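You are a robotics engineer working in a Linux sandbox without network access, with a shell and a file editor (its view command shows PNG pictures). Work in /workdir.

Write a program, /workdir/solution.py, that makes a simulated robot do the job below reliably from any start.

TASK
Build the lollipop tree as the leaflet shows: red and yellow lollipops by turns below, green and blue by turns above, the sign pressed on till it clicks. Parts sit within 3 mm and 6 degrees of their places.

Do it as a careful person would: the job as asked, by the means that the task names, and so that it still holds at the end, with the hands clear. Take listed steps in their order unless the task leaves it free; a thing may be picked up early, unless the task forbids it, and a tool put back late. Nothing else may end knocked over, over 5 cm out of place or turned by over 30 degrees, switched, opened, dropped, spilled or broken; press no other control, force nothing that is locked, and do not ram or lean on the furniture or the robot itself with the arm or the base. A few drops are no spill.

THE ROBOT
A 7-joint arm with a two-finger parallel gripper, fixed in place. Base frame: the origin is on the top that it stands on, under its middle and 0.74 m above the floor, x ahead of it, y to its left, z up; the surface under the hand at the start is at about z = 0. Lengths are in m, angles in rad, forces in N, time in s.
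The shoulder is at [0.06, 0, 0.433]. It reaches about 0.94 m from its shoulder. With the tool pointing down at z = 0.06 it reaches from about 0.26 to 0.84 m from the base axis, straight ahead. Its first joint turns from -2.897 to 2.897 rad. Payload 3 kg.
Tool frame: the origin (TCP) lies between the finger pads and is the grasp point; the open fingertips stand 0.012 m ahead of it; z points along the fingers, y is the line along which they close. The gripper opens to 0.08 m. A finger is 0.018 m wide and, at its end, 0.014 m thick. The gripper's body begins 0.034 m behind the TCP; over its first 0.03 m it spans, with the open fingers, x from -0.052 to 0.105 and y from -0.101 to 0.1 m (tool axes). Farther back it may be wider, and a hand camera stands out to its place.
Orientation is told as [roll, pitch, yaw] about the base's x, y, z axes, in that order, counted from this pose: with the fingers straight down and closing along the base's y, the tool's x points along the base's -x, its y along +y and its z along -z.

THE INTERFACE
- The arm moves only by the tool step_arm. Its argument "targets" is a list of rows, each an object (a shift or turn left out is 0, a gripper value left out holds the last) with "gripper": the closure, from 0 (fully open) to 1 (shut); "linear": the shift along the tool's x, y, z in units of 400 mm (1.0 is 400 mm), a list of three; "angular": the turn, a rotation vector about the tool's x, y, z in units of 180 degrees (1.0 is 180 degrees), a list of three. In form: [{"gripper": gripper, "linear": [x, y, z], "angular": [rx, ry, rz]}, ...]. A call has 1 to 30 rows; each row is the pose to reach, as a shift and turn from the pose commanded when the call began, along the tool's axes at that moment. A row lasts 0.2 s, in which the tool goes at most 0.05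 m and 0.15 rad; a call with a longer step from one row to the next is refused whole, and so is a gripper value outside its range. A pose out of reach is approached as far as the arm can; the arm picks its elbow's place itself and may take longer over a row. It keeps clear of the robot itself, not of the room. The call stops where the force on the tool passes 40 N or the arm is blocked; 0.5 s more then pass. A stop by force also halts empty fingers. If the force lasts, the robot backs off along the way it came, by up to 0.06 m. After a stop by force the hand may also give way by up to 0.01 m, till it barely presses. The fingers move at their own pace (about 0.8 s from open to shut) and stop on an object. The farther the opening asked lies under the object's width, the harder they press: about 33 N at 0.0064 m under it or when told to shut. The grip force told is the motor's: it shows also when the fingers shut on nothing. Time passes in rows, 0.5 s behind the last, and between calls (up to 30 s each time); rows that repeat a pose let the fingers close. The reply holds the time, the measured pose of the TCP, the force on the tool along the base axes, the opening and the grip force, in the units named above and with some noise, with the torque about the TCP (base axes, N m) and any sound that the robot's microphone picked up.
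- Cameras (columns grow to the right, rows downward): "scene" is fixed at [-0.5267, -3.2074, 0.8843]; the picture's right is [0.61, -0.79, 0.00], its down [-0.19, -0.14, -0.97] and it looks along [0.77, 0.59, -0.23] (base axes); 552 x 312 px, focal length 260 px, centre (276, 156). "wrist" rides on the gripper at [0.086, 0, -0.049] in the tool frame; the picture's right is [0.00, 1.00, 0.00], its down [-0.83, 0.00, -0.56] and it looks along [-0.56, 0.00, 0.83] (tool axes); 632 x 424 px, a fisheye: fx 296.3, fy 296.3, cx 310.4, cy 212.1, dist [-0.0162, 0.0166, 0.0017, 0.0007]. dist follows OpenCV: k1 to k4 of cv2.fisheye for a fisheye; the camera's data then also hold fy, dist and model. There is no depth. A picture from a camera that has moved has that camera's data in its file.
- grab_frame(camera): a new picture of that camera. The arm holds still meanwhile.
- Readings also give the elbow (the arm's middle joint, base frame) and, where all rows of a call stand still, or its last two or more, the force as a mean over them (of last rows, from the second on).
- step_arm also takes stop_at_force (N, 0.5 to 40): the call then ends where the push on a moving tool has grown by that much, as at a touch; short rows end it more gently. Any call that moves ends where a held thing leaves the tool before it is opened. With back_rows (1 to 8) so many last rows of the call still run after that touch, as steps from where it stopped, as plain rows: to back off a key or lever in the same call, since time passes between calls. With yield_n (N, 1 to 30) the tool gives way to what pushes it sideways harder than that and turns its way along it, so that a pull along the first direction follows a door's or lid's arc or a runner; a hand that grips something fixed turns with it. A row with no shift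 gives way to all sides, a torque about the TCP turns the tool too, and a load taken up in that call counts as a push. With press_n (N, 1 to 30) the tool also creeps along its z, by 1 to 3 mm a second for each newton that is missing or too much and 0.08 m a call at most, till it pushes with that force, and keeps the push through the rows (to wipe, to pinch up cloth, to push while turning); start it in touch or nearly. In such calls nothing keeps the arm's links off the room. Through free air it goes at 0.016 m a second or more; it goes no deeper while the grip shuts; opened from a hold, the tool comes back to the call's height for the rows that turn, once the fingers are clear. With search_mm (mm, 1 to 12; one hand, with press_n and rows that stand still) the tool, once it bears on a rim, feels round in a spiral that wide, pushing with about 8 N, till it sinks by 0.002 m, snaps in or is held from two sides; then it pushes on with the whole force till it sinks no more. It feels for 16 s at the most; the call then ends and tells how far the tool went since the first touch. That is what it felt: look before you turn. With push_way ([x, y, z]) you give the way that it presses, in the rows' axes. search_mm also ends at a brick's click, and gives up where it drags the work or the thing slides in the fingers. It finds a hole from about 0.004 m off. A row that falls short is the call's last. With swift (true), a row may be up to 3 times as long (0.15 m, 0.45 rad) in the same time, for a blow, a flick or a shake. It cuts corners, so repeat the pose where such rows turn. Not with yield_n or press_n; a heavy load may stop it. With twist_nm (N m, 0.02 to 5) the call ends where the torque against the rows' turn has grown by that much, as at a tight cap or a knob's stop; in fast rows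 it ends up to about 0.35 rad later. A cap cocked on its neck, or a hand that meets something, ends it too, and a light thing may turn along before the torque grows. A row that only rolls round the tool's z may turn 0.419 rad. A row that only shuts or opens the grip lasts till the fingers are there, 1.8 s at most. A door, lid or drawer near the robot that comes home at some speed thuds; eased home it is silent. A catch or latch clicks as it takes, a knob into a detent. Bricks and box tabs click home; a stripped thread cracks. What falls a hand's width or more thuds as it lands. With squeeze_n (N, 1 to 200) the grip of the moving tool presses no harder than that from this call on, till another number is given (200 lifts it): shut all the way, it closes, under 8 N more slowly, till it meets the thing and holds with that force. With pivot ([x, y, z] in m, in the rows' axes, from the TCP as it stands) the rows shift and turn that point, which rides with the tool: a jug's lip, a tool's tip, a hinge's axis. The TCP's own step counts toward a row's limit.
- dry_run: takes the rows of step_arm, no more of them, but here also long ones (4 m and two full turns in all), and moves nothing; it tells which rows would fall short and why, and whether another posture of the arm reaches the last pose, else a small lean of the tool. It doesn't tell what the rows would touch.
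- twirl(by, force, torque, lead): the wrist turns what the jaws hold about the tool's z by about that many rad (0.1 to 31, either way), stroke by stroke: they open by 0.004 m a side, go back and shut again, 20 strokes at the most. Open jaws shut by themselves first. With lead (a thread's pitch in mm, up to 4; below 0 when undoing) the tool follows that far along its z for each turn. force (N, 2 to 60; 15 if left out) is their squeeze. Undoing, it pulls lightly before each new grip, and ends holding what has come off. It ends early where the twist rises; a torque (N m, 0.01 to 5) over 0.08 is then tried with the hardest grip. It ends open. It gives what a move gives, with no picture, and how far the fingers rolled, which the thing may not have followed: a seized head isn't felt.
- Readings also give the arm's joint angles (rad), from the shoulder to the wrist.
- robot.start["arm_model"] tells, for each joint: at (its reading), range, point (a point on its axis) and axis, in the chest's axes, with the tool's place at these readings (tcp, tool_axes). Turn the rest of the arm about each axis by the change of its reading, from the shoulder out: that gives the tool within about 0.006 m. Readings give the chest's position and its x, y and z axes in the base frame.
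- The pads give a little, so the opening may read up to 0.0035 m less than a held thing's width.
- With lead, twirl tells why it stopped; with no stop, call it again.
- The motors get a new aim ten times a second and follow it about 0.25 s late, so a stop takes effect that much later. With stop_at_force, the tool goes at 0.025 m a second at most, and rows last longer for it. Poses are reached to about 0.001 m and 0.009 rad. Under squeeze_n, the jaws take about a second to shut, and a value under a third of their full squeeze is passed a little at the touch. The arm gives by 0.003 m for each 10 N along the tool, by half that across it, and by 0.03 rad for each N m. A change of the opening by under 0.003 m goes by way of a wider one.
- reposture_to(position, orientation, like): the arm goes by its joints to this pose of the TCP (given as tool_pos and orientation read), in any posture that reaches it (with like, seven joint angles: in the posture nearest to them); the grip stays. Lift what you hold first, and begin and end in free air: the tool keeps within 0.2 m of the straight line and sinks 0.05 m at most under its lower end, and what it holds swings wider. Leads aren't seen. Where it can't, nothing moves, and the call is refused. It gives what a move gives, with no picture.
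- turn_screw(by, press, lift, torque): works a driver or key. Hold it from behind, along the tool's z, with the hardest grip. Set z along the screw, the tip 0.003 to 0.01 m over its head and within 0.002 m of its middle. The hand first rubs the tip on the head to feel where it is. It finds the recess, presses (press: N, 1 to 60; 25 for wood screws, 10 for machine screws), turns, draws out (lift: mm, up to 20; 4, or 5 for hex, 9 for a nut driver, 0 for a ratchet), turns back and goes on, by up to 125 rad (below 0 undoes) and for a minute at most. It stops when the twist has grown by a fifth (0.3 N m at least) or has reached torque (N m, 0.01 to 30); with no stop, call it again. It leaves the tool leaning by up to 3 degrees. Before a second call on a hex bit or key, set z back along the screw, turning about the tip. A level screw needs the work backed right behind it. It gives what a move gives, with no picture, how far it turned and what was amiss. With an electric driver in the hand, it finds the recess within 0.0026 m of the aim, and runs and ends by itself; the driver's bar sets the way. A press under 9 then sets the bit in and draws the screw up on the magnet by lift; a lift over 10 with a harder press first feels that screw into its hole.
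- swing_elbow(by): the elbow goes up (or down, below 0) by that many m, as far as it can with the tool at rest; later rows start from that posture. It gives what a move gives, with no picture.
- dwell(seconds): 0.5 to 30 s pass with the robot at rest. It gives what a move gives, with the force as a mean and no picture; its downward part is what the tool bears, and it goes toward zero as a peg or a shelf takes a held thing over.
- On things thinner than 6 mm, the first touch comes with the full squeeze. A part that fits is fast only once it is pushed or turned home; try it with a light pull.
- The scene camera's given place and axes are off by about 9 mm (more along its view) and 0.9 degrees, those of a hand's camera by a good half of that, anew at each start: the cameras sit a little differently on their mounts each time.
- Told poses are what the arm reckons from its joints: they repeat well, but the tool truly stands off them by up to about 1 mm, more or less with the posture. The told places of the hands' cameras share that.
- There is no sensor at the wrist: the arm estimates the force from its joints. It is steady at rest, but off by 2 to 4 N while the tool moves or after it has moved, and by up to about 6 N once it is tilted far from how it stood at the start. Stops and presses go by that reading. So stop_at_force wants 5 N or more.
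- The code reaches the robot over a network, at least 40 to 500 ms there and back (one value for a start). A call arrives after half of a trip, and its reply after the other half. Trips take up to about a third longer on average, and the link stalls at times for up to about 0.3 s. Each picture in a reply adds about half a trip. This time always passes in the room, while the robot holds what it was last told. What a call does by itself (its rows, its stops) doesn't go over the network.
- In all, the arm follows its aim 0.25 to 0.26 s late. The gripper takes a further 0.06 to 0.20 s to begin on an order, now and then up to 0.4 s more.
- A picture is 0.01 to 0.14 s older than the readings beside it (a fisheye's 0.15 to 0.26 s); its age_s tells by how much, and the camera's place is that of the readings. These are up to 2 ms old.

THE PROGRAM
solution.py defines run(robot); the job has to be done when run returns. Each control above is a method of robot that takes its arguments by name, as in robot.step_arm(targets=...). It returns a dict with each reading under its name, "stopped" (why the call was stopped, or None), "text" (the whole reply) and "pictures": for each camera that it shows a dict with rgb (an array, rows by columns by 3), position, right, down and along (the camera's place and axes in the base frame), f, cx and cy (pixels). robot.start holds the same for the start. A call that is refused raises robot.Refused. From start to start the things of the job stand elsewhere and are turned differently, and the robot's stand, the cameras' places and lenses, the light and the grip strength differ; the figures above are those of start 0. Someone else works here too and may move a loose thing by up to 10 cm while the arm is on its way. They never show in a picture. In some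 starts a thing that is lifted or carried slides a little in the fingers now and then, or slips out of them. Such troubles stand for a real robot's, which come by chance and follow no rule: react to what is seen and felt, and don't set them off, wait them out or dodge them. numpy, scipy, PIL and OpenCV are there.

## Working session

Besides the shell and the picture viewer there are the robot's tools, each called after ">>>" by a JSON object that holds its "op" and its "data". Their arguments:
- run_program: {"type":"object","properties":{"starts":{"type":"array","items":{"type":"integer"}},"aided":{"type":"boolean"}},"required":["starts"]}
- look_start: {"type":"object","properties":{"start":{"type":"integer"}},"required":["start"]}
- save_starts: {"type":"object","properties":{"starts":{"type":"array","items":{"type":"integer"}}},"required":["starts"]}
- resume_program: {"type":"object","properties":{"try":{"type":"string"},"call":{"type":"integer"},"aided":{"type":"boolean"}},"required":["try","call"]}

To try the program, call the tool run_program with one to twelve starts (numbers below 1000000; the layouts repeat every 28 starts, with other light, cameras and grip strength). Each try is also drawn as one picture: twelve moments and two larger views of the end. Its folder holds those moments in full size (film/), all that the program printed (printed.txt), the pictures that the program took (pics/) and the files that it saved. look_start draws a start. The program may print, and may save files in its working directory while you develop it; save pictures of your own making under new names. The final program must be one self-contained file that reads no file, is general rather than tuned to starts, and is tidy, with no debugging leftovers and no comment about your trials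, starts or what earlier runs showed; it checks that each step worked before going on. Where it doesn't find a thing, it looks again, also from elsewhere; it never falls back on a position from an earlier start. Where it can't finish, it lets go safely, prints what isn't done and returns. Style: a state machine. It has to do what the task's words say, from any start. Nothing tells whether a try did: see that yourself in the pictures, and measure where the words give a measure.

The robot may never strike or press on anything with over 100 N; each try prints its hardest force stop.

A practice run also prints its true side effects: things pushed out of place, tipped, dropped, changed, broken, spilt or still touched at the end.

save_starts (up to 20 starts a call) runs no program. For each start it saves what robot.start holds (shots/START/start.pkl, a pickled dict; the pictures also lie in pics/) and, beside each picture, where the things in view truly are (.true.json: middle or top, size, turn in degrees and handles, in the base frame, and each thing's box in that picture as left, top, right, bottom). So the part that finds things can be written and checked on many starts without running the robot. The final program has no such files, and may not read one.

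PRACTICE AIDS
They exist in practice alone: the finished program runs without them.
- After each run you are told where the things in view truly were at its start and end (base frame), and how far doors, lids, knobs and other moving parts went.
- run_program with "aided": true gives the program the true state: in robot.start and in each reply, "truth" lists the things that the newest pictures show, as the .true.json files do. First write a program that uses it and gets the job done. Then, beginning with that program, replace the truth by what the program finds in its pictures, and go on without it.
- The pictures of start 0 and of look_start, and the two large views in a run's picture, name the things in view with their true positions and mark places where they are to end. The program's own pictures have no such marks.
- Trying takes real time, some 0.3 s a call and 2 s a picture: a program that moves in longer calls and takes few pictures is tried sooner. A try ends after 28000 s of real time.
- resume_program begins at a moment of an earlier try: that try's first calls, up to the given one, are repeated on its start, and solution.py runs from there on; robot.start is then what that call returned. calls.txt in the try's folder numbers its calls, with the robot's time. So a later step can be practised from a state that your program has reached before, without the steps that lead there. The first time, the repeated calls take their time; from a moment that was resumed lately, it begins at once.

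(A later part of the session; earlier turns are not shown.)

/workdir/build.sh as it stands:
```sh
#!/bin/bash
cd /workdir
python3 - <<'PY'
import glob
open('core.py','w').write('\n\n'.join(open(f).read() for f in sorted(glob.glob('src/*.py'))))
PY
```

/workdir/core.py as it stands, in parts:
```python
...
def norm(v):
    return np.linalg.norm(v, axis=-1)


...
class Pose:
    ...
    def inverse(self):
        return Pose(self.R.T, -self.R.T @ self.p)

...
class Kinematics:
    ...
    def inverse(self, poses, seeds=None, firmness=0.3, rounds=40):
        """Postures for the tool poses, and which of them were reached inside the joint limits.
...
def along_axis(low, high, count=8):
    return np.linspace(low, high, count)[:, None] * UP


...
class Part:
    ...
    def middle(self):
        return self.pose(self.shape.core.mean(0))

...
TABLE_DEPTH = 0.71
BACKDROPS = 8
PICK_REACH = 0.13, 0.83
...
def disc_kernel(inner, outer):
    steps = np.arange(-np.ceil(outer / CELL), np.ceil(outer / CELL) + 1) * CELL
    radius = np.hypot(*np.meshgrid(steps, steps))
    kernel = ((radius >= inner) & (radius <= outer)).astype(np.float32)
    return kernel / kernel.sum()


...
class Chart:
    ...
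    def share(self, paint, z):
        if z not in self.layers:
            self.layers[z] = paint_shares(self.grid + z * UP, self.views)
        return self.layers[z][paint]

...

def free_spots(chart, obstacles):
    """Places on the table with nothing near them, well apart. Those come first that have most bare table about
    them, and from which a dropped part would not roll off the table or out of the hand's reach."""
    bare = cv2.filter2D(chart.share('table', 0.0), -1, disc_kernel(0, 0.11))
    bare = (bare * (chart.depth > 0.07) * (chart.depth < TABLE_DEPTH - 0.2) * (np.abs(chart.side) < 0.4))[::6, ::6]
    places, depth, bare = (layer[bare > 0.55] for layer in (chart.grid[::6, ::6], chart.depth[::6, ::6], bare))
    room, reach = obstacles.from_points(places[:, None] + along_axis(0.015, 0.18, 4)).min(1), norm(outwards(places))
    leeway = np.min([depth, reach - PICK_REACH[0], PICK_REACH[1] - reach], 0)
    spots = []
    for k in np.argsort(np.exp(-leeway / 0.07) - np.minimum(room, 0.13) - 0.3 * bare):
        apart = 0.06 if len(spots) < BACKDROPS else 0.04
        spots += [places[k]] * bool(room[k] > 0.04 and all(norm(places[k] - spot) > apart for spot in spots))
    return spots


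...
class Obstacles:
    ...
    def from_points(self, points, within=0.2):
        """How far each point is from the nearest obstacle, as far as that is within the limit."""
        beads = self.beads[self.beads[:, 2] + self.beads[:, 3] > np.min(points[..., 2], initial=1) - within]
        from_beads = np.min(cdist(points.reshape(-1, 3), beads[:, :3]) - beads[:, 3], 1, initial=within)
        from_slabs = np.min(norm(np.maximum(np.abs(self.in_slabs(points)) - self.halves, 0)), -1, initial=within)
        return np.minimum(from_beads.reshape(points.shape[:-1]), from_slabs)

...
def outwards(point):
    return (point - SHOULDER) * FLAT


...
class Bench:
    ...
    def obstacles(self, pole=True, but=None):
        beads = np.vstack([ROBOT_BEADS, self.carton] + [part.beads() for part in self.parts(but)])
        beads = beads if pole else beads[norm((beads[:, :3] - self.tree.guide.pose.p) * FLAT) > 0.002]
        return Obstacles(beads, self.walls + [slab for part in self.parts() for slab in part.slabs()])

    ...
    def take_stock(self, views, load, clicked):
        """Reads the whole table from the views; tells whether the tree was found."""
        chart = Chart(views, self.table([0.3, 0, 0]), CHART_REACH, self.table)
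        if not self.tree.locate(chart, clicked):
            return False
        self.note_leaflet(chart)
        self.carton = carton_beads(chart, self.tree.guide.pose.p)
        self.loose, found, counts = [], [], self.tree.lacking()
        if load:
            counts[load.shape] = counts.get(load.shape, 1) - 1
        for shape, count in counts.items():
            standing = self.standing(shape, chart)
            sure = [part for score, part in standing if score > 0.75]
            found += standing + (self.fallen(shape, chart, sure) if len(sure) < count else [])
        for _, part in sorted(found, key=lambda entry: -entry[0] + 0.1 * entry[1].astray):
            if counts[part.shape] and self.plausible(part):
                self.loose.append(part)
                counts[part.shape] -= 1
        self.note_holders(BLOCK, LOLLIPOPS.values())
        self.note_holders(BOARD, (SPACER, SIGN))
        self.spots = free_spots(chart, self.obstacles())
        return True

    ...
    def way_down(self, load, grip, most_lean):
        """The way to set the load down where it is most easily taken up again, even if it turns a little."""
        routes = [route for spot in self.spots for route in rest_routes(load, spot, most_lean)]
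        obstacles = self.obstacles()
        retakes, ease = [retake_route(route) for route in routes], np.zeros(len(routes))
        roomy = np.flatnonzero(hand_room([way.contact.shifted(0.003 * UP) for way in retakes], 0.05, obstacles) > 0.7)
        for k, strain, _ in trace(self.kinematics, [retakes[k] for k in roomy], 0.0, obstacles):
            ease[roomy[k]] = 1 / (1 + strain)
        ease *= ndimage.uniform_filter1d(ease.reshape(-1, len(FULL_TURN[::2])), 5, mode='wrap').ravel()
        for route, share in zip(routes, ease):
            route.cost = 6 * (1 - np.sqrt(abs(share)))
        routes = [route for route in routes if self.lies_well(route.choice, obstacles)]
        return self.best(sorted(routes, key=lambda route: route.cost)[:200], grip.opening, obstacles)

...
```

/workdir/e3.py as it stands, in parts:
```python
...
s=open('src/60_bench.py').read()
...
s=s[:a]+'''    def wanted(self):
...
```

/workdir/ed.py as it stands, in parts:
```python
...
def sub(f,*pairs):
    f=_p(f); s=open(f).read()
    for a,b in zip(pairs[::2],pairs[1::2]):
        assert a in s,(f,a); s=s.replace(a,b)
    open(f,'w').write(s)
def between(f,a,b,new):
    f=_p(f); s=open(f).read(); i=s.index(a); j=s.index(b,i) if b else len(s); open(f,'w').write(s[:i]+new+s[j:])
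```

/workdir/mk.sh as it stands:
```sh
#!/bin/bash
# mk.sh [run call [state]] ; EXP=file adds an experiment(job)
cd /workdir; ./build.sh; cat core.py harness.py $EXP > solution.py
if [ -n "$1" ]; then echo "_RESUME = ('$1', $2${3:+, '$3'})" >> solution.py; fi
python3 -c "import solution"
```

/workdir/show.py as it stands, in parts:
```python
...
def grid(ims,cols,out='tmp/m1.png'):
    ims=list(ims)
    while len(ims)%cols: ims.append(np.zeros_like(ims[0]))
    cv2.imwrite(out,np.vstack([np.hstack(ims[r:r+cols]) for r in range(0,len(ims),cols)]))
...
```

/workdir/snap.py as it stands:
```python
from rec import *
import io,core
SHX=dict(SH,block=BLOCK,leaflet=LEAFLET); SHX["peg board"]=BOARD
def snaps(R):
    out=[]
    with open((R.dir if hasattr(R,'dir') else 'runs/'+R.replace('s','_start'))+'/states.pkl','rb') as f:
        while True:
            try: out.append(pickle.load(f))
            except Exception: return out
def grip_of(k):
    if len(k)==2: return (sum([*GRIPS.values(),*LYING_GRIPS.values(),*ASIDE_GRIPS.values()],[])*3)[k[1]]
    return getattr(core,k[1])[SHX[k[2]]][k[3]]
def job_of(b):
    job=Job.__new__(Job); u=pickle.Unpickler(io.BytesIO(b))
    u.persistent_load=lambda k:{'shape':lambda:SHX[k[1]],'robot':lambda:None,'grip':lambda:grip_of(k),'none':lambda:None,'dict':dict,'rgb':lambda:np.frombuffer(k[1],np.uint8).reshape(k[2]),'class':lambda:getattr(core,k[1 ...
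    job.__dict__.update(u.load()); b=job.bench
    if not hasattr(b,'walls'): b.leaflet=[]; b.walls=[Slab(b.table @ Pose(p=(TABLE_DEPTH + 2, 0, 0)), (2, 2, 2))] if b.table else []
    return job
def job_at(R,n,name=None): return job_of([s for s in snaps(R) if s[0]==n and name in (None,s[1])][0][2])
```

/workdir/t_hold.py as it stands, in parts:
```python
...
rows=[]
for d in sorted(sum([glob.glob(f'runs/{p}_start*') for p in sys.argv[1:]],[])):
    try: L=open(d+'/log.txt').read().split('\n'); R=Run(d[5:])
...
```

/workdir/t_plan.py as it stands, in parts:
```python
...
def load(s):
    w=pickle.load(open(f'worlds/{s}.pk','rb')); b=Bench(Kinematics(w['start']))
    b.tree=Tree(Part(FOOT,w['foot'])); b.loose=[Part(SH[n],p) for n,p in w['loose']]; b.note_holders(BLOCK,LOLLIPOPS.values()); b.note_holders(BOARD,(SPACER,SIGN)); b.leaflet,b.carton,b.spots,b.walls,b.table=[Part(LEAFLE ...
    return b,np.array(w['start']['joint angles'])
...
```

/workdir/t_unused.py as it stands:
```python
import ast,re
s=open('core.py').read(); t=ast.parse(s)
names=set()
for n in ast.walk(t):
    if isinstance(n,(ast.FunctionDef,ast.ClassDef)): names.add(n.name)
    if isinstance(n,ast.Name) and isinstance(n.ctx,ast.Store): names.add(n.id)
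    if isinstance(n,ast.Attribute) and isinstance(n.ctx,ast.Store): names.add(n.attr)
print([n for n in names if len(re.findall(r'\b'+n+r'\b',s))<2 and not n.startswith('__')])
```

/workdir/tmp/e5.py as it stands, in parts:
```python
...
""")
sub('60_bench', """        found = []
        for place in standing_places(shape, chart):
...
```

```bash
cd /workdir; cat src/55_plan.py; sed -n 1,30p src/40_find.py; grep -n "PICK_REACH\|BACKDROPS" src/*.py
```

```text
# ---------------------------------------------------------------- room to move

SHOULDER = np.array([0.06, 0.0, 0.433])
FINGER_ROOM, BODY_ROOM, TRAVEL_ROOM = 0.006, 0.02, 0.03
LEAST_ROOM = 0.25
ARM_BEADS = ((0, 0), (0, 0.078), (0.2, 0.03), (0.2, 0.07), (0.4, 0.04), (0.6, 0), (1, 0))
LINK_RADII = np.array([0.06] * 9 + [0.125])
FOREARM_TWISTS = (0.0, 1.9, -1.9)


def box_beads(low, high, radius):
    """Spheres that fill a box."""
    steps = [np.linspace(a + radius, b - radius, int((b - a) / radius)) for a, b in zip(low, high)]
    centres = np.stack(np.meshgrid(*steps), -1).reshape(-1, 3)
    return np.column_stack([centres, np.full(len(centres), radius)])


ROBOT_BEADS = np.vstack([box_beads((0.08, -0.13, 0.055), (0.145, 0.22, 0.1), 0.015),
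                         box_beads((-0.1, -0.14, 0.03), (0.11, 0.23, 0.11), 0.03),
                         [[0.13, y, 0.085, 0.027] for y in (-0.115, 0.205)],
                         [[0.06, 0, z, 0.092] for z in np.arange(0.12, 0.46, 0.03)]])


class Obstacles:
    """What the arm has to keep clear of: beads (x, y, z, radius) and slabs."""

    def __init__(self, beads, slabs):
        self.beads, self.halves = beads, np.array([slab.half for slab in slabs]).reshape(-1, 3)
        self.axes = np.array([slab.pose.R for slab in slabs]).reshape(-1, 3, 3)
        self.middles = np.array([slab.pose.p for slab in slabs]).reshape(-1, 3)

    def in_slabs(self, points):
        """The points (... x 3) in the frame of each slab (... x slabs x 3)."""
        return np.einsum('sij,...si->...sj', self.axes, points[..., None, :] - self.middles)

    def from_points(self, points, within=0.2):
        """How far each point is from the nearest obstacle, as far as that is within the limit."""
        beads = self.beads[self.beads[:, 2] + self.beads[:, 3] > np.min(points[..., 2], initial=1) - within]
        from_beads = np.min(cdist(points.reshape(-1, 3), beads[:, :3]) - beads[:, 3], 1, initial=within)
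        from_slabs = np.min(norm(np.maximum(np.abs(self.in_slabs(points)) - self.halves, 0)), -1, initial=within)
        return np.minimum(from_beads.reshape(points.shape[:-1]), from_slabs)

    def from_boxes(self, pose, boxes, within):
        """Like from_points, for boxes in this pose; the table counts too. A box is at least as far
        from a slab as it is along any of their axes or of the directions across these."""
        local, radii = pose.inverse()(self.beads[:, :3]), self.beads[:, 3:]
        close = np.all(np.maximum(boxes[:, 0].min(0) - local, local - boxes[:, 1].max(0)) - radii < within, 1)
        own = pose.R.T @ self.axes
        across = unit(np.cross(own[:, :, None], np.eye(3)).reshape(-1, 9, 3) + 1e-9)
        ways = np.concatenate([own, np.broadcast_to(np.eye(3), own.shape), across], 1)
        apart = (np.abs(ways @ self.in_slabs(pose(boxes.mean(1))).transpose(1, 2, 0))
                 - np.abs(ways) @ self.halves[..., None]
                 - np.abs(ways @ own.transpose(0, 2, 1)) @ (boxes[:, 1] - boxes[:, 0]).T / 2)
        return np.vstack([box_gaps(boxes, local[close]) - radii[close], apart.max(1), lowest(pose, boxes)]).min(0)


def box_room(poses, boxes, comfort, obstacles, pads=0.0):
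    """For each pose, the free space round the boxes, less its pad, as a share of what is comfortable."""
    return np.array([np.min((obstacles.from_boxes(pose, boxes, pad + np.max(comfort)) - pad) / comfort, initial=1)
                     for pose, pad in zip(poses, np.broadcast_to(pads, len(poses)))])


def hand_room(poses, gap, obstacles, pads=0.0):
    fingers = finger_boxes(gap)
    comfort = np.repeat([FINGER_ROOM, BODY_ROOM], [len(fingers), len(BODY_BOXES)])
    return box_room(poses, np.concatenate([fingers, BODY_BOXES]), comfort, obstacles, pads)


def link_room(kinematics, postures, obstacles):
    """Like hand_room, for the wrist, the forearm and the elbow."""
    R, _, points, axes = kinematics.forward(postures)
    flange, elbow, wrist, bulge = points[:, 6], points[:, 3], points[:, 5], axes[:, 5]
    centres = np.stack([flange - depth * R[:, :, 2] for depth in (0.03, 0.09, 0.14)]
                       + [wrist + share * (elbow - wrist) + side * bulge for share, side in ARM_BEADS], 1)
    return (np.minimum(obstacles.from_points(centres), centres[..., 2]) - LINK_RADII).min(1) / BODY_ROOM


def outwards(point):
    return (point - SHOULDER) * FLAT


def lifted(kinematics, posture, height, nearest=0.35):
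    """A posture near this one with the tool at least that high, drawn to where the arm is at ease."""
    pose = kinematics.poses(posture)[0]
    rise, out = height - pose.p[2], outwards(pose.p)
    if rise < 0.01:
        return posture
    drawn = np.clip(np.clip(norm(out), nearest, 0.72) - norm(out), -rise / 2, rise / 2)
    return kinematics.inverse([pose.shifted(rise * UP + drawn * unit(out))], [posture], firmness=0.04, rounds=10)[0][0]


def room_at(poses, gap, load, obstacles, pads):
    """Like hand_room, for the hand with its load if it has one."""
    rooms = hand_room(poses, gap, obstacles, pads)
    if not load:
        return rooms
    return np.minimum(rooms, box_room([pose @ load.pose for pose in poses], load.shape.box, BODY_ROOM, obstacles, pads))


def travel_room(kinematics, stations, gap, load, obstacles):
    """The least room on a way that runs evenly through these postures. Away from its ends it has to
    keep wider of things."""
    legs = zip(stations, stations[1:])
    postures = np.vstack([np.linspace(a, b, int(np.abs(b - a).max() / 0.04) + 2) for a, b in legs])
    poses = kinematics.poses(postures)
    gone = np.append(0, np.cumsum([norm(b.p - a.p) for a, b in zip(poses, poses[1:])]))
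    pads = np.clip(0.2 * (np.minimum(gone, gone[-1] - gone) - 0.03), 0, TRAVEL_ROOM)
    rooms = np.minimum(room_at(poses, gap, load, obstacles, pads),
                       link_room(kinematics, postures, obstacles) - pads / BODY_ROOM)
    return rooms.min() + 1 - min(rooms[0], rooms[-1])


def travel_ways(kinematics, start, goal, least_height):
    """Ever higher ways from one posture to another: first direct ones, then by way of an upraised arm."""
    heights = np.arange(least_height, 0.5, 0.06)
    for upraised, nearest in itertools.product((False, True), (0.35, 0.24)):
        for height in heights:
            ends = [lifted(kinematics, posture, height, nearest) for posture in (start, goal)]
            middle = sum(pose.p for pose in kinematics.poses(ends))
            between = [np.array([bearing(middle), -0.1, 0, 1.9, 0, 1.0, (start[6] + goal[6]) / 2])] * upraised
            yield [start, ends[0], *between, ends[1], goal]


def travel_plan(kinematics, start, goal, least_height, gap, load, obstacles):
    """Postures that lead from start to goal, no higher than they have to; None if there is no room."""
    best, most = None, -0.7
    for plan in travel_ways(kinematics, start, goal, least_height):
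        room = travel_room(kinematics, plan, gap, load, obstacles) - 0.6 * bool(load) * (len(plan) - 4)
        if room > most + 0.15:
            best, most = plan, room
        if most > 0.7:
            break
    return best


# ---------------------------------------------------------------- routes

class Route:
    """A round for the tool: from hover by way of near to a contact, then by way of off back to hover."""

    def __init__(self, hover, near, contact, off, choice, cost):
        self.hover, self.near, self.contact, self.off = hover, near, contact, off
        self.choice, self.cost, self.posture = choice, cost, None

    def shifted(self, shift):
        stations = (pose.shifted(shift) for pose in (self.hover, self.near, self.contact, self.off))
        return Route(*stations, self.choice, self.cost)

    def resembles(self, other):
        distance, angle = self.contact.gap_to(other.contact)
        return distance < 0.02 and angle < 0.45

    def poses(self):
        corners = [self.hover, self.near, self.contact, self.off, self.hover]
        return [a.towards(b, share) for a, b in zip(corners, corners[1:])
                for share in np.linspace(0, 1, int(a.gap_to(b)[0] / 0.015) + 2)[1:]]


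def tightness(room):
    return 2 * (1 - room) ** 2


def trace(kinematics, routes, twist, obstacles):
    """The routes that the arm can follow with its forearm twisted so: their indices, the strain on
    the way and the posture at the hover."""
    legs = [(route.contact, route.off, route.near, route.near.towards(route.hover, 0.5), route.hover)
            for route in routes]
    alive, strain = np.arange(len(routes)), np.zeros(len(routes))
    postures = kinematics.natural([route.contact for route in routes], twist) if routes else []
    for stage in range(5):
        if not len(alive):
            break
        solved, reached = kinematics.inverse([legs[k][stage] for k in alive], postures)
        reached &= (link_room(kinematics, solved, obstacles) > LEAST_ROOM)
        reached &= (stage == 0) | (np.abs(solved - postures).max(1) < 1.2)
        strain = np.maximum(strain, kinematics.strain(solved))
        alive, postures, strain = alive[reached], solved[reached], strain[reached]
    return zip(alive, strain, postures)


def best_route(kinematics, routes, gap, obstacles):
    """The cheapest of the routes that the arm can follow with room to spare, or None."""
    rooms = hand_room([route.contact for route in routes], gap, obstacles)
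    routes, rooms = [route for route, room in zip(routes, rooms) if room > LEAST_ROOM], rooms[rooms > LEAST_ROOM]
    best, least = None, np.inf
    for twist in FOREARM_TWISTS:
        if least < 1 or not routes:
            break
        traced = [(routes[k].cost + strain, k, posture)
                  for k, strain, posture in trace(kinematics, routes, twist, obstacles)]
        for cost, k, posture in sorted(traced, key=lambda entry: entry[0] + tightness(rooms[entry[1]])):
            if cost + tightness(rooms[k]) > least - 0.05:
                break
            room = hand_room(routes[k].poses(), gap, obstacles).min()
            if room > LEAST_ROOM and cost + tightness(room) < least:
                best, least = routes[k], cost + tightness(room)
                best.posture = posture
    if best:
        best.cost = least
    return best
# ---------------------------------------------------------------- finding things

CELL = 0.004
HEAD_IN_BLOCK = 0.089
TABLE_DEPTH = 0.71
BACKDROPS = 8
PICK_REACH = 0.13, 0.83
FALLEN_HEIGHTS = (0.006, 0.016, 0.03, 0.046, 0.064, 0.085, 0.108, 0.135, 0.165)
FALLEN_TILTS = np.arange(0.02, 2.6, 0.07)


def disc_kernel(inner, outer):
    steps = np.arange(-np.ceil(outer / CELL), np.ceil(outer / CELL) + 1) * CELL
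    radius = np.hypot(*np.meshgrid(steps, steps))
    kernel = ((radius >= inner) & (radius <= outer)).astype(np.float32)
    return kernel / kernel.sum()


def paint_shares(points, views):
    """For each paint and point, the share of the views that see the paint there."""
    seen = {paint: np.zeros(points.shape[:-1], np.float32) for paint in PAINTS}
    count = np.zeros(points.shape[:-1], np.float32)
    for view in views:
        pixels, shown = view.sight(points)
        pixels, count = pixels[shown], count + shown
        for paint, total in seen.items():
            total[shown] += view.paint_at(paint, pixels)
    return {paint: total / np.maximum(count, min(len(views), 2)) for paint, total in seen.items()}


src/40_find.py:6:BACKDROPS = 8
src/40_find.py:7:PICK_REACH = 0.13, 0.83
src/40_find.py:194:    leeway = np.min([depth, reach - PICK_REACH[0], PICK_REACH[1] - reach], 0)
src/40_find.py:197:        apart = 0.06 if len(spots) < BACKDROPS else 0.04
src/70_job.py:30:    spots = sorted(spots[:BACKDROPS], key=lambda spot: norm(spot - here))
```

```bash
cd /workdir; grep -n -v "fit@\|has_moved\|along_streak" runs/032_start145/log.txt | sed -n '/^[0-9]*:\[3[3-9][0-9]\]/,$p' | cut -c1-260 | head -150
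```

```text
278:[345] t=573 take_stock yellow lollipop
279:   loose [('yellow', [317.9, -176.5, 89.0]), ('blue l', [289.3, -137.5, 89.0]), ('red lo', [260.2, -98.7, 89.0]), ('yellow', [691.7, -452.0, 89.0]), ('green ', [301.1, -68.9, 89.0]), ('yellow!', [393.1, -271.5, 16.0]), ('red lo', [650.8, -425.4, 89.0]), ('
280:[345] t=573 choose yellow lollipop
281:   route yellow lollipop [393.1, -271.5, 16.0] (large tier 3.0) ( 4.71 (1.1 -0.3) 0.0 1.0) 1.37 [-0.74  0.3   0.08  2.6   1.54  0.19  1.04] 7.1s
282:[345] t=573 approach yellow lollipop
283:   travel [0.33, 0.33, 0.33, 0.14]
287:[354] t=612 grasp yellow lollipop
288:[357] t=616 gauge yellow lollipop
292:   gauged [0.6, -0.3, -1.1]
293:[358] t=616 carry yellow lollipop
294:   travel [0.14, 0.27, 0.27, 0.19]
295:   route yellow lollipop [393.2, -272.0, 16.0] (large tier 3.0) 4.19 0.39 [ 0.45  0.45 -0.11  2.56 -1.56  1.36 -3.39] 11.0s
296:[363] t=630 align yellow lollipop
300:   SETBACK The yellow lollipop has slid in the fingers. | 
301:[367] t=634 recover yellow lollipop
302:[368] t=636 gauge yellow lollipop
306:   gauged [-4.2, 6.6, 2.7]
307:   travel [0.19, 0.39, 0.39, 0.19]
311:   gauged [-2.5, 4.5, 1.4]
312:   travel [0.19, 0.19, 0.19, 0.19]
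316:   gauged [-2.5, 3.9, 1.8]
317:[378] t=649 carry yellow lollipop
318:   travel None
319:   travel None
320:   travel None
321:   SETBACK The way to the tree was cut short. | 
322:[380] t=657 recover yellow lollipop
323:[380] t=657 survey yellow lollipop
324:[381] t=657 search yellow lollipop
325:   travel [0.31, 0.31, 0.48, 0.48]
326:   travel [0.48, 0.48, 0.48, 0.48]
327:   travel [0.48, 0.48, 0.48, 0.48]
328:   travel [0.48, 0.48, 0.48, 0.48]
329:   travel [0.48, 0.48, 0.4, 0.4]
330:   travel [0.4, 0.4, 0.4, 0.4]
331:   travel [0.4, 0.4, 0.4, 0.4]
332:   travel [0.4, 0.4, 0.4, 0.4]
333:[406] t=691 take_stock yellow lollipop
334:   loose [('blue l', [290.0, -137.3, 89.0]), ('yellow', [318.0, -176.8, 89.0]), ('yellow', [691.8, -451.9, 89.0]), ('red lo', [260.7, -99.1, 89.0]), ('green ', [302.0, -69.9, 89.0]), ('yellow', [328.8, -110.1, 89.0]), ('green ', [610.9, -400.0, 89.0]), ('r
335:[406] t=691 gauge yellow lollipop
339:   gauged [0.0, 3.7, -3.1]
340:   travel [0.4, 0.4, 0.19, 0.19]
344:   gauged [-0.0, 3.5, -3.3]
345:[411] t=722 carry yellow lollipop
346:   travel [0.19, 0.39, 0.39, 0.19]
347:   route yellow lollipop [393.2, -272.0, 16.0] (large tier 3.0) 4.19 1.94 [ 0.06  0.5   0.26  2.44 -1.41  1.52 -3.5 ] 5.4s
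348:[414] t=729 align yellow lollipop
354:[421] t=736 plant yellow lollipop
355:   call 422 step_arm stopped: stopped in row 18: the force on the tool changed by as much  heard: None [3.3, -0.5, -0.5]
356:   push -0.6
359:   twist 1.0
360:[423] t=740 release yellow lollipop
361:[425] t=743 check yellow lollipop
364:[426] t=743 choose yellow lollipop
365:   route yellow lollipop [691.8, -451.9, 89.0] (large tier 5.0) ( 2.44 (-0.2 0.0) 0.0 0.0) 0.32 [-0.61  0.89 -0.01  1.35 -0.02  0.7  -3.05] 19.0s
366:[426] t=743 approach yellow lollipop
367:   travel [0.19, 0.39, 0.39, 0.21]
374:[436] t=765 grasp yellow lollipop
375:[439] t=770 gauge yellow lollipop
379:   gauged [-0.8, -1.2, -0.0]
380:[440] t=770 carry yellow lollipop
381:   travel [0.21, 0.21, 0.19, 0.19]
382:   route yellow lollipop [691.3, -452.2, 89.4] (large tier 5.0) 0.52 0.03 [-0.54  0.26  0.07  2.48  0.35  0.4  -1.56] 3.2s
383:[442] t=774 align yellow lollipop
392:[451] t=781 plant yellow lollipop
393:   call 452 step_arm stopped: stopped in row 18: the force on the tool changed by as much  heard: None [-1.1, 2.9, 2.2]
394:   push -0.5
396:   twist 0.8
397:[453] t=785 release yellow lollipop
398:[455] t=789 check yellow lollipop
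400:[456] t=789 choose yellow lollipop
401:   route red lollipop [651.4, -425.5, 89.0] (large tier 2.0) ( 5.76 (0.0 0.0) 0.0 0.0) 0.32 [-0.62  0.82  0.    1.41  0.    0.9  -0.1 ] 30.1s
402:[456] t=789 approach red lollipop
403:   travel [0.19, 0.33, 0.33, 0.21]
410:[465] t=811 grasp red lollipop
411:[468] t=816 gauge red lollipop
415:   gauged [-0.2, 1.0, 0.2]
416:[469] t=816 carry red lollipop
417:   travel [0.21, 0.39, 0.39, 0.19]
418:   route red lollipop [651.4, -427.4, 88.9] (large tier 2.0) 4.01 0.22 [ 0.2   0.25 -0.22  2.49 -0.77  0.4   1.78] 5.3s
419:[472] t=822 align red lollipop
426:[479] t=828 plant red lollipop
427:   call 480 step_arm stopped: stopped in row 19: the force on the tool changed by as much  heard: None [0.3, -0.4, 0.0]
428:   push -1.3
430:   twist 2.7
431:[482] t=834 release red lollipop
432:[484] t=837 check red lollipop
434:[485] t=837 choose red lollipop
435:   route yellow lollipop [318.0, -176.8, 89.0] (large tier 1.0) ( 4.54 (-0.3 0.0) 0.0 0.0) 0.95 [-0.63 -0.1  -0.02  2.88  0.51  0.56  0.63] 13.2s
436:[485] t=837 approach yellow lollipop
437:   travel [0.19, 0.33, 0.33, 0.21]
441:[494] t=862 grasp yellow lollipop
442:[497] t=867 gauge yellow lollipop
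446:   gauged [1.1, 0.5, 0.1]
447:[498] t=867 carry yellow lollipop
448:   travel [0.21, 0.39, 0.39, 0.19]
449:   route yellow lollipop [319.1, -176.7, 89.4] (large tier 1.0) 5.41 0.09 [-0.01  0.45 -0.04  2.11 -0.    0.71  1.63] 4.6s
450:[501] t=872 align yellow lollipop
455:[506] t=877 plant yellow lollipop
456:   call 507 step_arm stopped: stopped in row 18: the force on the tool changed by as much  heard: None [0.1, 2.1, 1.1]
457:   push -0.2
459:   twist -1.2
460:[508] t=881 release yellow lollipop
461:[510] t=884 check yellow lollipop
463:[511] t=884 choose yellow lollipop
464:   route red lollipop [360.0, -145.7, 89.0] (large tier 0.0) ( 2.44 (0.3 0.0) 0.0 0.0) 0.37 [-0.47 -0.01 -0.    2.74  0.1   0.71 -3.  ] 11.4s
465:[511] t=884 approach red lollipop
466:   travel [0.19, 0.33, 0.33, 0.21]
473:[521] t=909 grasp red lollipop
474:[524] t=914 gauge red lollipop
478:   gauged [-1.1, -1.0, 0.4]
479:[525] t=914 carry red lollipop
480:   travel [0.21, 0.39, 0.39, 0.19]
481:   route red lollipop [358.9, -146.4, 88.8] (large tier 0.0) 0.7 0.03 [-0.14  0.86  0.05  1.37 -0.24  1.52 -3.32] 4.6s
482:[529] t=921 align red lollipop
494:[538] t=929 plant red lollipop
495:   call 539 step_arm stopped: stopped in row 19: the force on the tool changed by as much  heard: None [1.3, 2.5, 1.1]
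496:   push -1.2
498:   twist -0.5
499:[540] t=933 release red lollipop
500:[542] t=936 check red lollipop
503:[543] t=936 choose red lollipop
504:   route yellow lollipop [328.8, -110.1, 89.0] (large tier 7.0) ( 6.11 (-0.3 0.0) 0.0 0.0) 0.87 [-0.37 -0.11  0.    2.87 -0.09  0.68 -0.12] 7.0s
505:[543] t=936 approach yellow lollipop
506:   travel [0.19, 0.33, 0.33, 0.21]
512:[553] t=960 grasp yellow lollipop
513:[556] t=964 gauge yellow lollipop
517:   gauged [-0.0, 2.5, -0.3]
518:[557] t=964 carry yellow lollipop
519:   travel [0.21, 0.39, 0.39, 0.19]
520:   route yellow lollipop [329.8, -109.7, 89.4] (large tier 7.0) 3.49 0.04 [-0.34  0.57  0.02  1.93  0.08  0.7  -3.1 ] 10.7s
521:[561] t=974 align yellow lollipop
528:[568] t=980 plant yellow lollipop
529:   call 569 step_arm stopped: stopped in row 19: the force on the tool changed by as much  heard: None [1.6, 1.8, 2.7]
530:   push -0.0
532:   twist -1.7
533:[570] t=984 release yellow lollipop
534:[572] t=987 check yellow lollipop
536:[573] t=987 choose yellow lollipop
537:   route red lollipop [260.7, -99.1, 89.0] (large tier 6.0) ( 4.54 (0.2 0.0) 0.0 0.0) 1.73 [-0.4   0.13  0.28  2.68  2.52 -0.41 -0.93] 5.3s
538:[573] t=987 approach red lollipop
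539:   travel [0.19, 0.33, 0.33, 0.21]
543:[583] t=1007 grasp red lollipop
544:[586] t=1013 gauge red lollipop
548:   gauged [-0.1, 0.1, -0.0]
549:[587] t=1013 carry red lollipop
550:   travel [0.21, 0.27, 0.27, 0.19]
551:   REFUSED reposture_to it found no way there; nothing moved
552:   REFUSED reposture_to it found no way there; nothing moved
553:   route red lollipop [261.8, -99.8, 88.8] (large tier 6.0) 4.89 0.03 [-0.61  0.61  0.08  1.84  0.4   1.12 -2.51] 9.1s
```

```bash
cd /workdir; grep -n -v "fit@\|has_moved\|along_streak" runs/032_start145/log.txt | sed -n '/^[0-9]*:\[58[0-9]\]/,$p' | cut -c1-330 | head -70; grep -n "SETBACK\|laid\|lay_down" runs/032_start145/log.txt | cut -c1-200
```

```text
543:[583] t=1007 grasp red lollipop
544:[586] t=1013 gauge red lollipop
548:   gauged [-0.1, 0.1, -0.0]
549:[587] t=1013 carry red lollipop
550:   travel [0.21, 0.27, 0.27, 0.19]
551:   REFUSED reposture_to it found no way there; nothing moved
552:   REFUSED reposture_to it found no way there; nothing moved
553:   route red lollipop [261.8, -99.8, 88.8] (large tier 6.0) 4.89 0.03 [-0.61  0.61  0.08  1.84  0.4   1.12 -2.51] 9.1s
554:[595] t=1023 align red lollipop
563:[604] t=1030 plant red lollipop
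564:   call 605 step_arm stopped: stopped in row 19: the force on the tool changed by as much  heard: None [-0.9, 1.5, -1.2]
565:   push -1.0
567:   twist 2.2
568:[606] t=1035 release red lollipop
569:[608] t=1037 check red lollipop
571:[609] t=1037 choose red lollipop
572:   route blue lollipop [447.2, 107.7, 16.0] (small tier 2.0) ( 4.71 (0.6 0.0) 0.0 0.0) 0.79 [ 0.32  0.58 -0.01  2.09 -0.07  1.28 -0.04] 6.1s
573:[609] t=1037 approach blue lollipop
574:   travel [0.19, 0.33, 0.33, 0.14]
578:[619] t=1057 grasp blue lollipop
579:   call 622 step_arm stopped: stopped in row 4: the held thing left the tool; the commande heard: thud [-0.7, 3.9, -2.5]
580:   SETBACK The blue lollipop was not lifted. | stopped in row 4: the held thing left the tool; the commanded pose is 
581:[622] t=1063 recover blue lollipop
582:[622] t=1063 survey blue lollipop
583:[624] t=1064 search blue lollipop
584:   travel [0.14, 0.33, 0.33, 0.33]
585:   travel [0.33, 0.33, 0.33, 0.33]
586:   travel [0.33, 0.33, 0.33, 0.33]
587:   travel [0.33, 0.33, 0.41, 0.41]
588:   travel [0.41, 0.41, 0.41, 0.41]
589:   travel [0.41, 0.41, 0.41, 0.41]
590:   travel [0.41, 0.41, 0.41, 0.41]
591:   travel [0.41, 0.41, 0.33, 0.33]
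592:   travel [0.33, 0.33, 0.33, 0.33]
593:   travel [0.33, 0.33, 0.33, 0.33]
594:   travel [0.33, 0.33, 0.33, 0.33]
595:[658] t=1106 take_stock blue lollipop
596:   loose [('blue l', [289.7, -136.7, 89.0]), ('green ', [301.5, -68.3, 89.0]), ('green ', [611.2, -399.7, 89.0])] foot [554.7, -124.5, 0.0] err [2.6, 4.4, 0.6, -11.9, -3.9, -14.7] stack [-1, 8, -40, 9, -80] filled 8 leaflet 1 spots 66 24.2s
597:[658] t=1106 choose blue lollipop
598:   route blue lollipop [289.7, -136.7, 89.0] (small tier 2.0) ( 2.62 (0.5 0.0) 0.0 0.0) 0.5 [-0.53 -0.05  0.    2.79 -0.01  0.9  -3.15] 44.0s
599:[658] t=1106 approach blue lollipop
600:   travel [0.33, 0.33, 0.33, 0.21]
606:[668] t=1154 grasp blue lollipop
607:[671] t=1159 gauge blue lollipop
611:   gauged [-0.1, -1.6, -0.3]
612:[672] t=1159 carry blue lollipop
613:   travel [0.21, 0.21, 0.27, 0.27]
614:   route blue lollipop [290.4, -137.8, 89.4] (small tier 2.0) 0.7 0.5 [-0.38 -0.08 -0.    2.72  1.97  0.52 -2.58] 5.7s
615:[674] t=1164 align blue lollipop
620:[679] t=1168 plant blue lollipop
621:   call 680 step_arm stopped: stopped in row 18: the force on the tool changed by as much  heard: None [2.0, -1.8, -0.4]
622:   push -0.0
624:   twist 1.9
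625:[681] t=1173 release blue lollipop
626:[683] t=1176 check blue lollipop
628:[684] t=1176 choose blue lollipop
629:   route green lollipop [611.2, -399.7, 89.0] (small tier 1.0) ( 5.59 (0.0 0.0) 0.0 0.0) 0.32 [-0.63  0.68  0.    1.68  0.    0.79  0.07] 6.5s
630:[684] t=1176 approach green lollipop
631:   travel [0.27, 0.33, 0.33, 0.21]
638:[694] t=1198 grasp green lollipop
639:[697] t=1202 gauge green lollipop
643:   gauged [-0.3, 0.2, -0.1]
644:[698] t=1202 carry green lollipop
645:   travel [0.21, 0.39, 0.39, 0.27]
646:   route green lollipop [610.7, -402.3, 88.8] (small tier 1.0) 4.19 0.11 [-0.01  0.06 -0.02  2.49 -0.63  0.59  1.59] 5.8s
647:[701] t=1208 align green lollipop
654:[708] t=1214 plant green lollipop
655:   call 709 step_arm stopped: stopped in row 19: the force on the tool changed by as much  heard: None [1.4, -1.0, 3.1]
656:   push -0.8
658:   twist 5.0
168:   SETBACK The yellow lollipop was not lifted. | 
193:[213] t=353 lay_down blue lollipop
195:   laid [451.8, 107.8, 16.0][0.92 0.34 0.16] 0.03 22.2s
261:[304] t=515 lay_down yellow lollipop
264:   laid [403.8, -252.2, 16.0][-0.75  0.64  0.16] 6.67 14.6s
300:   SETBACK The yellow lollipop has slid in the fingers. | 
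321:   SETBACK The way to the tree was cut short. | 
580:   SETBACK The blue lollipop was not lifted. | stopped in row 4: the held thing left the tool; the commanded pose is 
773:   SETBACK What is needed next is not to be seen or not to be reached. | 
813:   SETBACK What is needed next is not to be seen or not to be reached. | 
853:   SETBACK What is needed next is not to be seen or not to be reached. | 
```

```bash
cd /workdir; sed -n 30,62p src/40_find.py; cat t_down.py; cat ed.py; grep -c "laid " runs/03[0-2]_*/log.txt | grep -v ":0"
```

```text
class Chart:
    """A plan of the area about a centre, onto which the views are laid at a chosen height."""

    def __init__(self, views, centre, reach, table=None):
        self.views, self.layers = views, {}
        self.grid = np.mgrid[-reach:reach:CELL, -reach:reach:CELL, 0:1][..., 0].transpose(1, 2, 0) + centre * FLAT
        self.on_table = True
        if table:
            self.depth, self.side = np.moveaxis(table.inverse()(self.grid)[..., :2], -1, 0)
            self.on_table = ((cv2.filter2D(self.share('table', 0.0), -1, disc_kernel(0, 0.12)) > 0.12)
                             & (self.depth > -0.01) & (self.depth < TABLE_DEPTH))

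    def share(self, paint, z):
        if z not in self.layers:
            self.layers[z] = paint_shares(self.grid + z * UP, self.views)
        return self.layers[z][paint]

    def patch(self, paint, z, radius):
        """For each cell, how clearly a round patch of the paint lies about it at this height."""
        share = self.share(paint, z)
        return np.maximum(cv2.filter2D(share, -1, disc_kernel(0, 0.9 * radius))
                          - cv2.filter2D(share, -1, disc_kernel(radius + 0.006, radius + 0.018)), 0)

    def peaks(self, score, apart, least, most):
        peak = (score >= ndimage.maximum_filter(score, 2 * int(apart / CELL) + 1)) & (score > least) & self.on_table
        return self.grid[peak][np.argsort(-score[peak])[:most]]

    def at(self, layer, points):
        cells = np.rint((points[..., :2] - self.grid[0, 0, :2]) / CELL).astype(int)
        return np.pad(layer, 1)[tuple(np.moveaxis(np.clip(cells + 1, 0, np.add(layer.shape, 1)), -1, 0))]


from t_plan import *
for s in map(int,sys.argv[1:]):
    b,q=load(s); T=b.tree; out=[]
    for stage in ('spacer','sign','red'):
        if stage=='spacer': T.stack.append(Part(LARGE_TIER,T.seat(LARGE_TIER,0))); sh=SPACER
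        if stage=='sign': T.stack+=[Part(x,T.seat(x,0)) for x in (SPACER,SMALL_TIER)]; sh=SIGN
        if stage=='red':
            T.stack.append(Part(SIGN,T.seat(SIGN,0))); sh=LOLLIPOPS['red']
            for i in range(7): T.filled[(LARGE_TIER,i)]='red'
        b.loose=[p for p in b.loose if p.shape not in [x.shape for x in T.stack]+[SPACER]*(sh is SPACER)+[SIGN]*(sh is SIGN)]
        O=b.obstacles(); b.spots=[sp for d in np.arange(.08,.5,.048) for y in np.arange(-.384,.4,.048) for sp in [b.table([d,y,0])] if O.from_points(sp+along_axis(.015,.18,4)).min()>.04]
        g=ASIDE_GRIPS[sh][0]; ld=Part(sh,g.tool(-np.pi/2,(1.3,0)).inverse()); t=time.time()
        r=b.way_down(ld,g,.75); t1=time.time()-t
        if not r: out.append(f'{stage} NONE'); continue
        p=r.choice; p.astray=True; b.loose.append(p); act=Part(sh,r.contact@ld.pose)
        socket=None
        if stage=='red': T.filled={}; w=[e for e in b.wanted() if e[0] is sh][-1]; socket=w[1]; T.filled={(LARGE_TIER,i):'red' for i in range(8) if (LARGE_TIER,i)!=socket}
        t=time.time(); plan=b.way_to_take([p],socket); b.loose.remove(p)
        out.append(f'{stage} n{len(b.spots)} {b.table.inverse()(p.middle())[:2].round(2)} c{r.cost:.1f} {t1:.0f}s err{norm(act.middle()-p.middle())*1000:.0f},{np.degrees(np.arccos(min(1,act.pose.axis@p.pose.axis))):.0f} -> '+(f'{plan[1].cost:.1f}{fmt(plan[1].choice[2])}' if plan else 'NOPLAN')+f' {time.time()-t:.0f}s')
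    print(s,*out,sep=' | ',flush=True)
import os
def _p(f): return f if os.path.exists(f) else f'src/{f}.py'
def sub(f,*pairs):
    f=_p(f); s=open(f).read()
    for a,b in zip(pairs[::2],pairs[1::2]):
        assert a in s,(f,a); s=s.replace(a,b)
    open(f,'w').write(s)
def between(f,a,b,new):
    f=_p(f); s=open(f).read(); i=s.index(a); j=s.index(b,i) if b else len(s); open(f,'w').write(s[:i]+new+s[j:])
runs/030_start101/log.txt:6
runs/030_start87/log.txt:2
runs/030_start91/log.txt:1
runs/030_start92/log.txt:1
runs/030_start96/log.txt:2
runs/030_start97/log.txt:3
runs/031_start113/log.txt:1
runs/031_start131/log.txt:1
runs/031_start133/log.txt:1
runs/032_start143/log.txt:2
runs/032_start144/log.txt:1
runs/032_start145/log.txt:2
runs/032_start146/log.txt:1
runs/032_start152/log.txt:1
```

```bash
cd /workdir; cat > t_down2.py <<'EOF'
from snap import *
import time
from multiprocessing import Pool
def one(a):
    d,i=a; s=snaps(d)[i]; j=job_of(s[2]); t=time.time()
    if not j.arm.load: return ''
    r=next(filter(None,(j.bench.way_down(j.arm.load,j.grip,m) for m in (0.75,0.35,0.0))),None)
    if not r: return f'{d} {s[0]} NONE'
    m=r.choice.middle()
    return f'{d} {s[0]} {j.arm.load.shape.name[:6]} depth {j.bench.table.inverse()(m)[0]:.2f} reach {norm(outwards(m)):.2f} cost {r.cost:.1f} {time.time()-t:.0f}s'
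jobs=[]
for d in sorted(sum([glob.glob(f'runs/{p}_start*') for p in sys.argv[1:]],[])):
    d=d[5:].replace('_start','s')
    try: S=snaps(d)
    except Exception: continue
    jobs+=[(d,i) for i,s in enumerate(S) if s[1]=='lay_down']
with Pool(2) as p:
    for r in p.imap(one,jobs): print(r,flush=True)
EOF
OMP_NUM_THREADS=1 python3 t_down2.py 030 031 032 > tmp/down_old.txt
python3 - <<'EOF'
from ed import *
between('40_find','def free_spots',None,'''def hazard(places, table):
    """How readily a part that is dropped at these places would roll off the table or out of the hand's reach."""
    depth, reach = table.inverse()(places)[..., 0], norm(outwards(places))
    return np.exp(-np.min([depth, reach - PICK_REACH[0], PICK_REACH[1] - reach], 0) / 0.07)


def free_spots(chart, table, obstacles):
    """Places on the table with nothing near them, well apart. Those come first that have most bare table about
    them and least hazard."""
    bare = cv2.filter2D(chart.share('table', 0.0), -1, disc_kernel(0, 0.11))
    bare = (bare * (chart.depth > 0.07) * (chart.depth < TABLE_DEPTH - 0.2) * (np.abs(chart.side) < 0.4))[::6, ::6]
    places, bare = (layer[bare > 0.55] for layer in (chart.grid[::6, ::6], bare))
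    room, spots = obstacles.from_points(places[:, None] + along_axis(0.015, 0.18, 4)).min(1), []
    for k in np.argsort(hazard(places, table) - np.minimum(room, 0.13) - 0.3 * bare):
        apart = 0.06 if len(spots) < BACKDROPS else 0.04
        spots += [places[k]] * bool(room[k] > 0.04 and all(norm(places[k] - spot) > apart for spot in spots))
    return spots
''')
sub('60_bench','free_spots(chart, self.obstacles())','free_spots(chart, self.table, self.obstacles())',
'route.cost = 6 * (1 - np.sqrt(abs(share)))','route.cost = 6 * (1 - np.sqrt(abs(share))) + 10 * hazard(route.choice.middle(), self.table)',
'''"""The way to set the load down where it is most easily taken up again, even if it turns a little."""''',
'''"""The way to set the load down where it is safe and easily taken up again, even if it turns a little."""''')
EOF
./build.sh; OMP_NUM_THREADS=1 python3 t_down2.py 030 031 032 > tmp/down_new.txt; paste tmp/down_old.txt <(cut -d' ' -f3- tmp/down_new.txt)
```

```text
030s101 345 red lo depth 0.36 reach 0.51 cost 0.0 1s	red lo depth 0.36 reach 0.51 cost 0.2 1s
030s101 400 yellow depth 0.07 reach 0.43 cost 0.0 1s	yellow depth 0.38 reach 0.36 cost 1.8 1s
030s101 456 blue l depth 0.38 reach 0.36 cost 1.4 1s	blue l depth 0.38 reach 0.36 cost 1.8 1s
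030s101 513 red lo depth 0.36 reach 0.38 cost 0.5 1s	red lo depth 0.36 reach 0.38 cost 0.8 1s
030s101 655 red lo depth 0.36 reach 0.51 cost 0.0 1s	red lo depth 0.36 reach 0.51 cost 0.1 1s
030s101 851 yellow depth 0.07 reach 0.43 cost 0.1 1s	yellow depth 0.38 reach 0.53 cost 0.9 1s
030s87 400 blue l depth 0.19 reach 0.27 cost 2.0 1s	blue l depth 0.19 reach 0.27 cost 3.3 1s
030s87 446 green  depth 0.09 reach 0.41 cost 0.3 1s	green  depth 0.19 reach 0.31 cost 1.0 1s
030s91 271 yellow depth 0.34 reach 0.59 cost 1.6 1s	yellow depth 0.34 reach 0.59 cost 1.9 1s
030s92 675 blue l depth 0.07 reach 0.42 cost 0.2 1s	blue l depth 0.16 reach 0.35 cost 1.3 2s
030s96 440 red lo depth 0.08 reach 0.63 cost 0.1 1s	red lo depth 0.08 reach 0.63 cost 3.3 1s
030s96 686 blue l depth 0.08 reach 0.70 cost 0.8 1s	blue l depth 0.08 reach 0.70 cost 4.1 1s
030s97 821 green  depth 0.13 reach 0.63 cost 0.0 2s	green  depth 0.37 reach 0.49 cost 0.1 2s
030s97 879 yellow depth 0.34 reach 0.54 cost 0.0 2s	yellow depth 0.37 reach 0.49 cost 0.1 2s
030s97 939 blue l depth 0.25 reach 0.58 cost 0.1 1s	blue l depth 0.25 reach 0.58 cost 0.4 1s
031s113 729 blue l depth 0.07 reach 0.43 cost 0.0 2s	blue l depth 0.16 reach 0.33 cost 2.5 3s
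031s131 547 blue l depth 0.12 reach 0.37 cost 0.2 1s	blue l depth 0.36 reach 0.56 cost 1.9 1s
031s133 586 blue l depth 0.08 reach 0.40 cost 0.4 1s	blue l depth 0.12 reach 0.36 cost 2.7 1s
032s143 388 blue l depth 0.19 reach 0.29 cost 1.1 1s	blue l depth 0.19 reach 0.29 cost 2.2 1s
032s143 434 green  depth 0.07 reach 0.41 cost 0.2 1s	green  depth 0.07 reach 0.41 cost 3.8 1s
032s144 531 yellow depth 0.09 reach 0.39 cost 0.5 1s	yellow depth 0.14 reach 0.36 cost 2.3 1s
032s145 213 blue l depth 0.07 reach 0.41 cost 0.0 1s	blue l depth 0.36 reach 0.49 cost 0.1 1s
032s145 304 yellow depth 0.36 reach 0.43 cost 6.7 1s	yellow depth 0.36 reach 0.49 cost 6.8 1s
032s146 503 blue l depth 0.08 reach 0.38 cost 2.1 1s	blue l depth 0.08 reach 0.38 cost 5.3 1s
032s152 383 blue l depth 0.07 reach 0.77 cost 1.1 1s	blue l depth 0.29 reach 0.51 cost 4.2 1s
```

```bash
cd /workdir; ./mk.sh; cp core.py core_033.py; cp -r src src_bak_033; awk 'length>120' core.py; python3 t_unused.py
```

```text
[]
```

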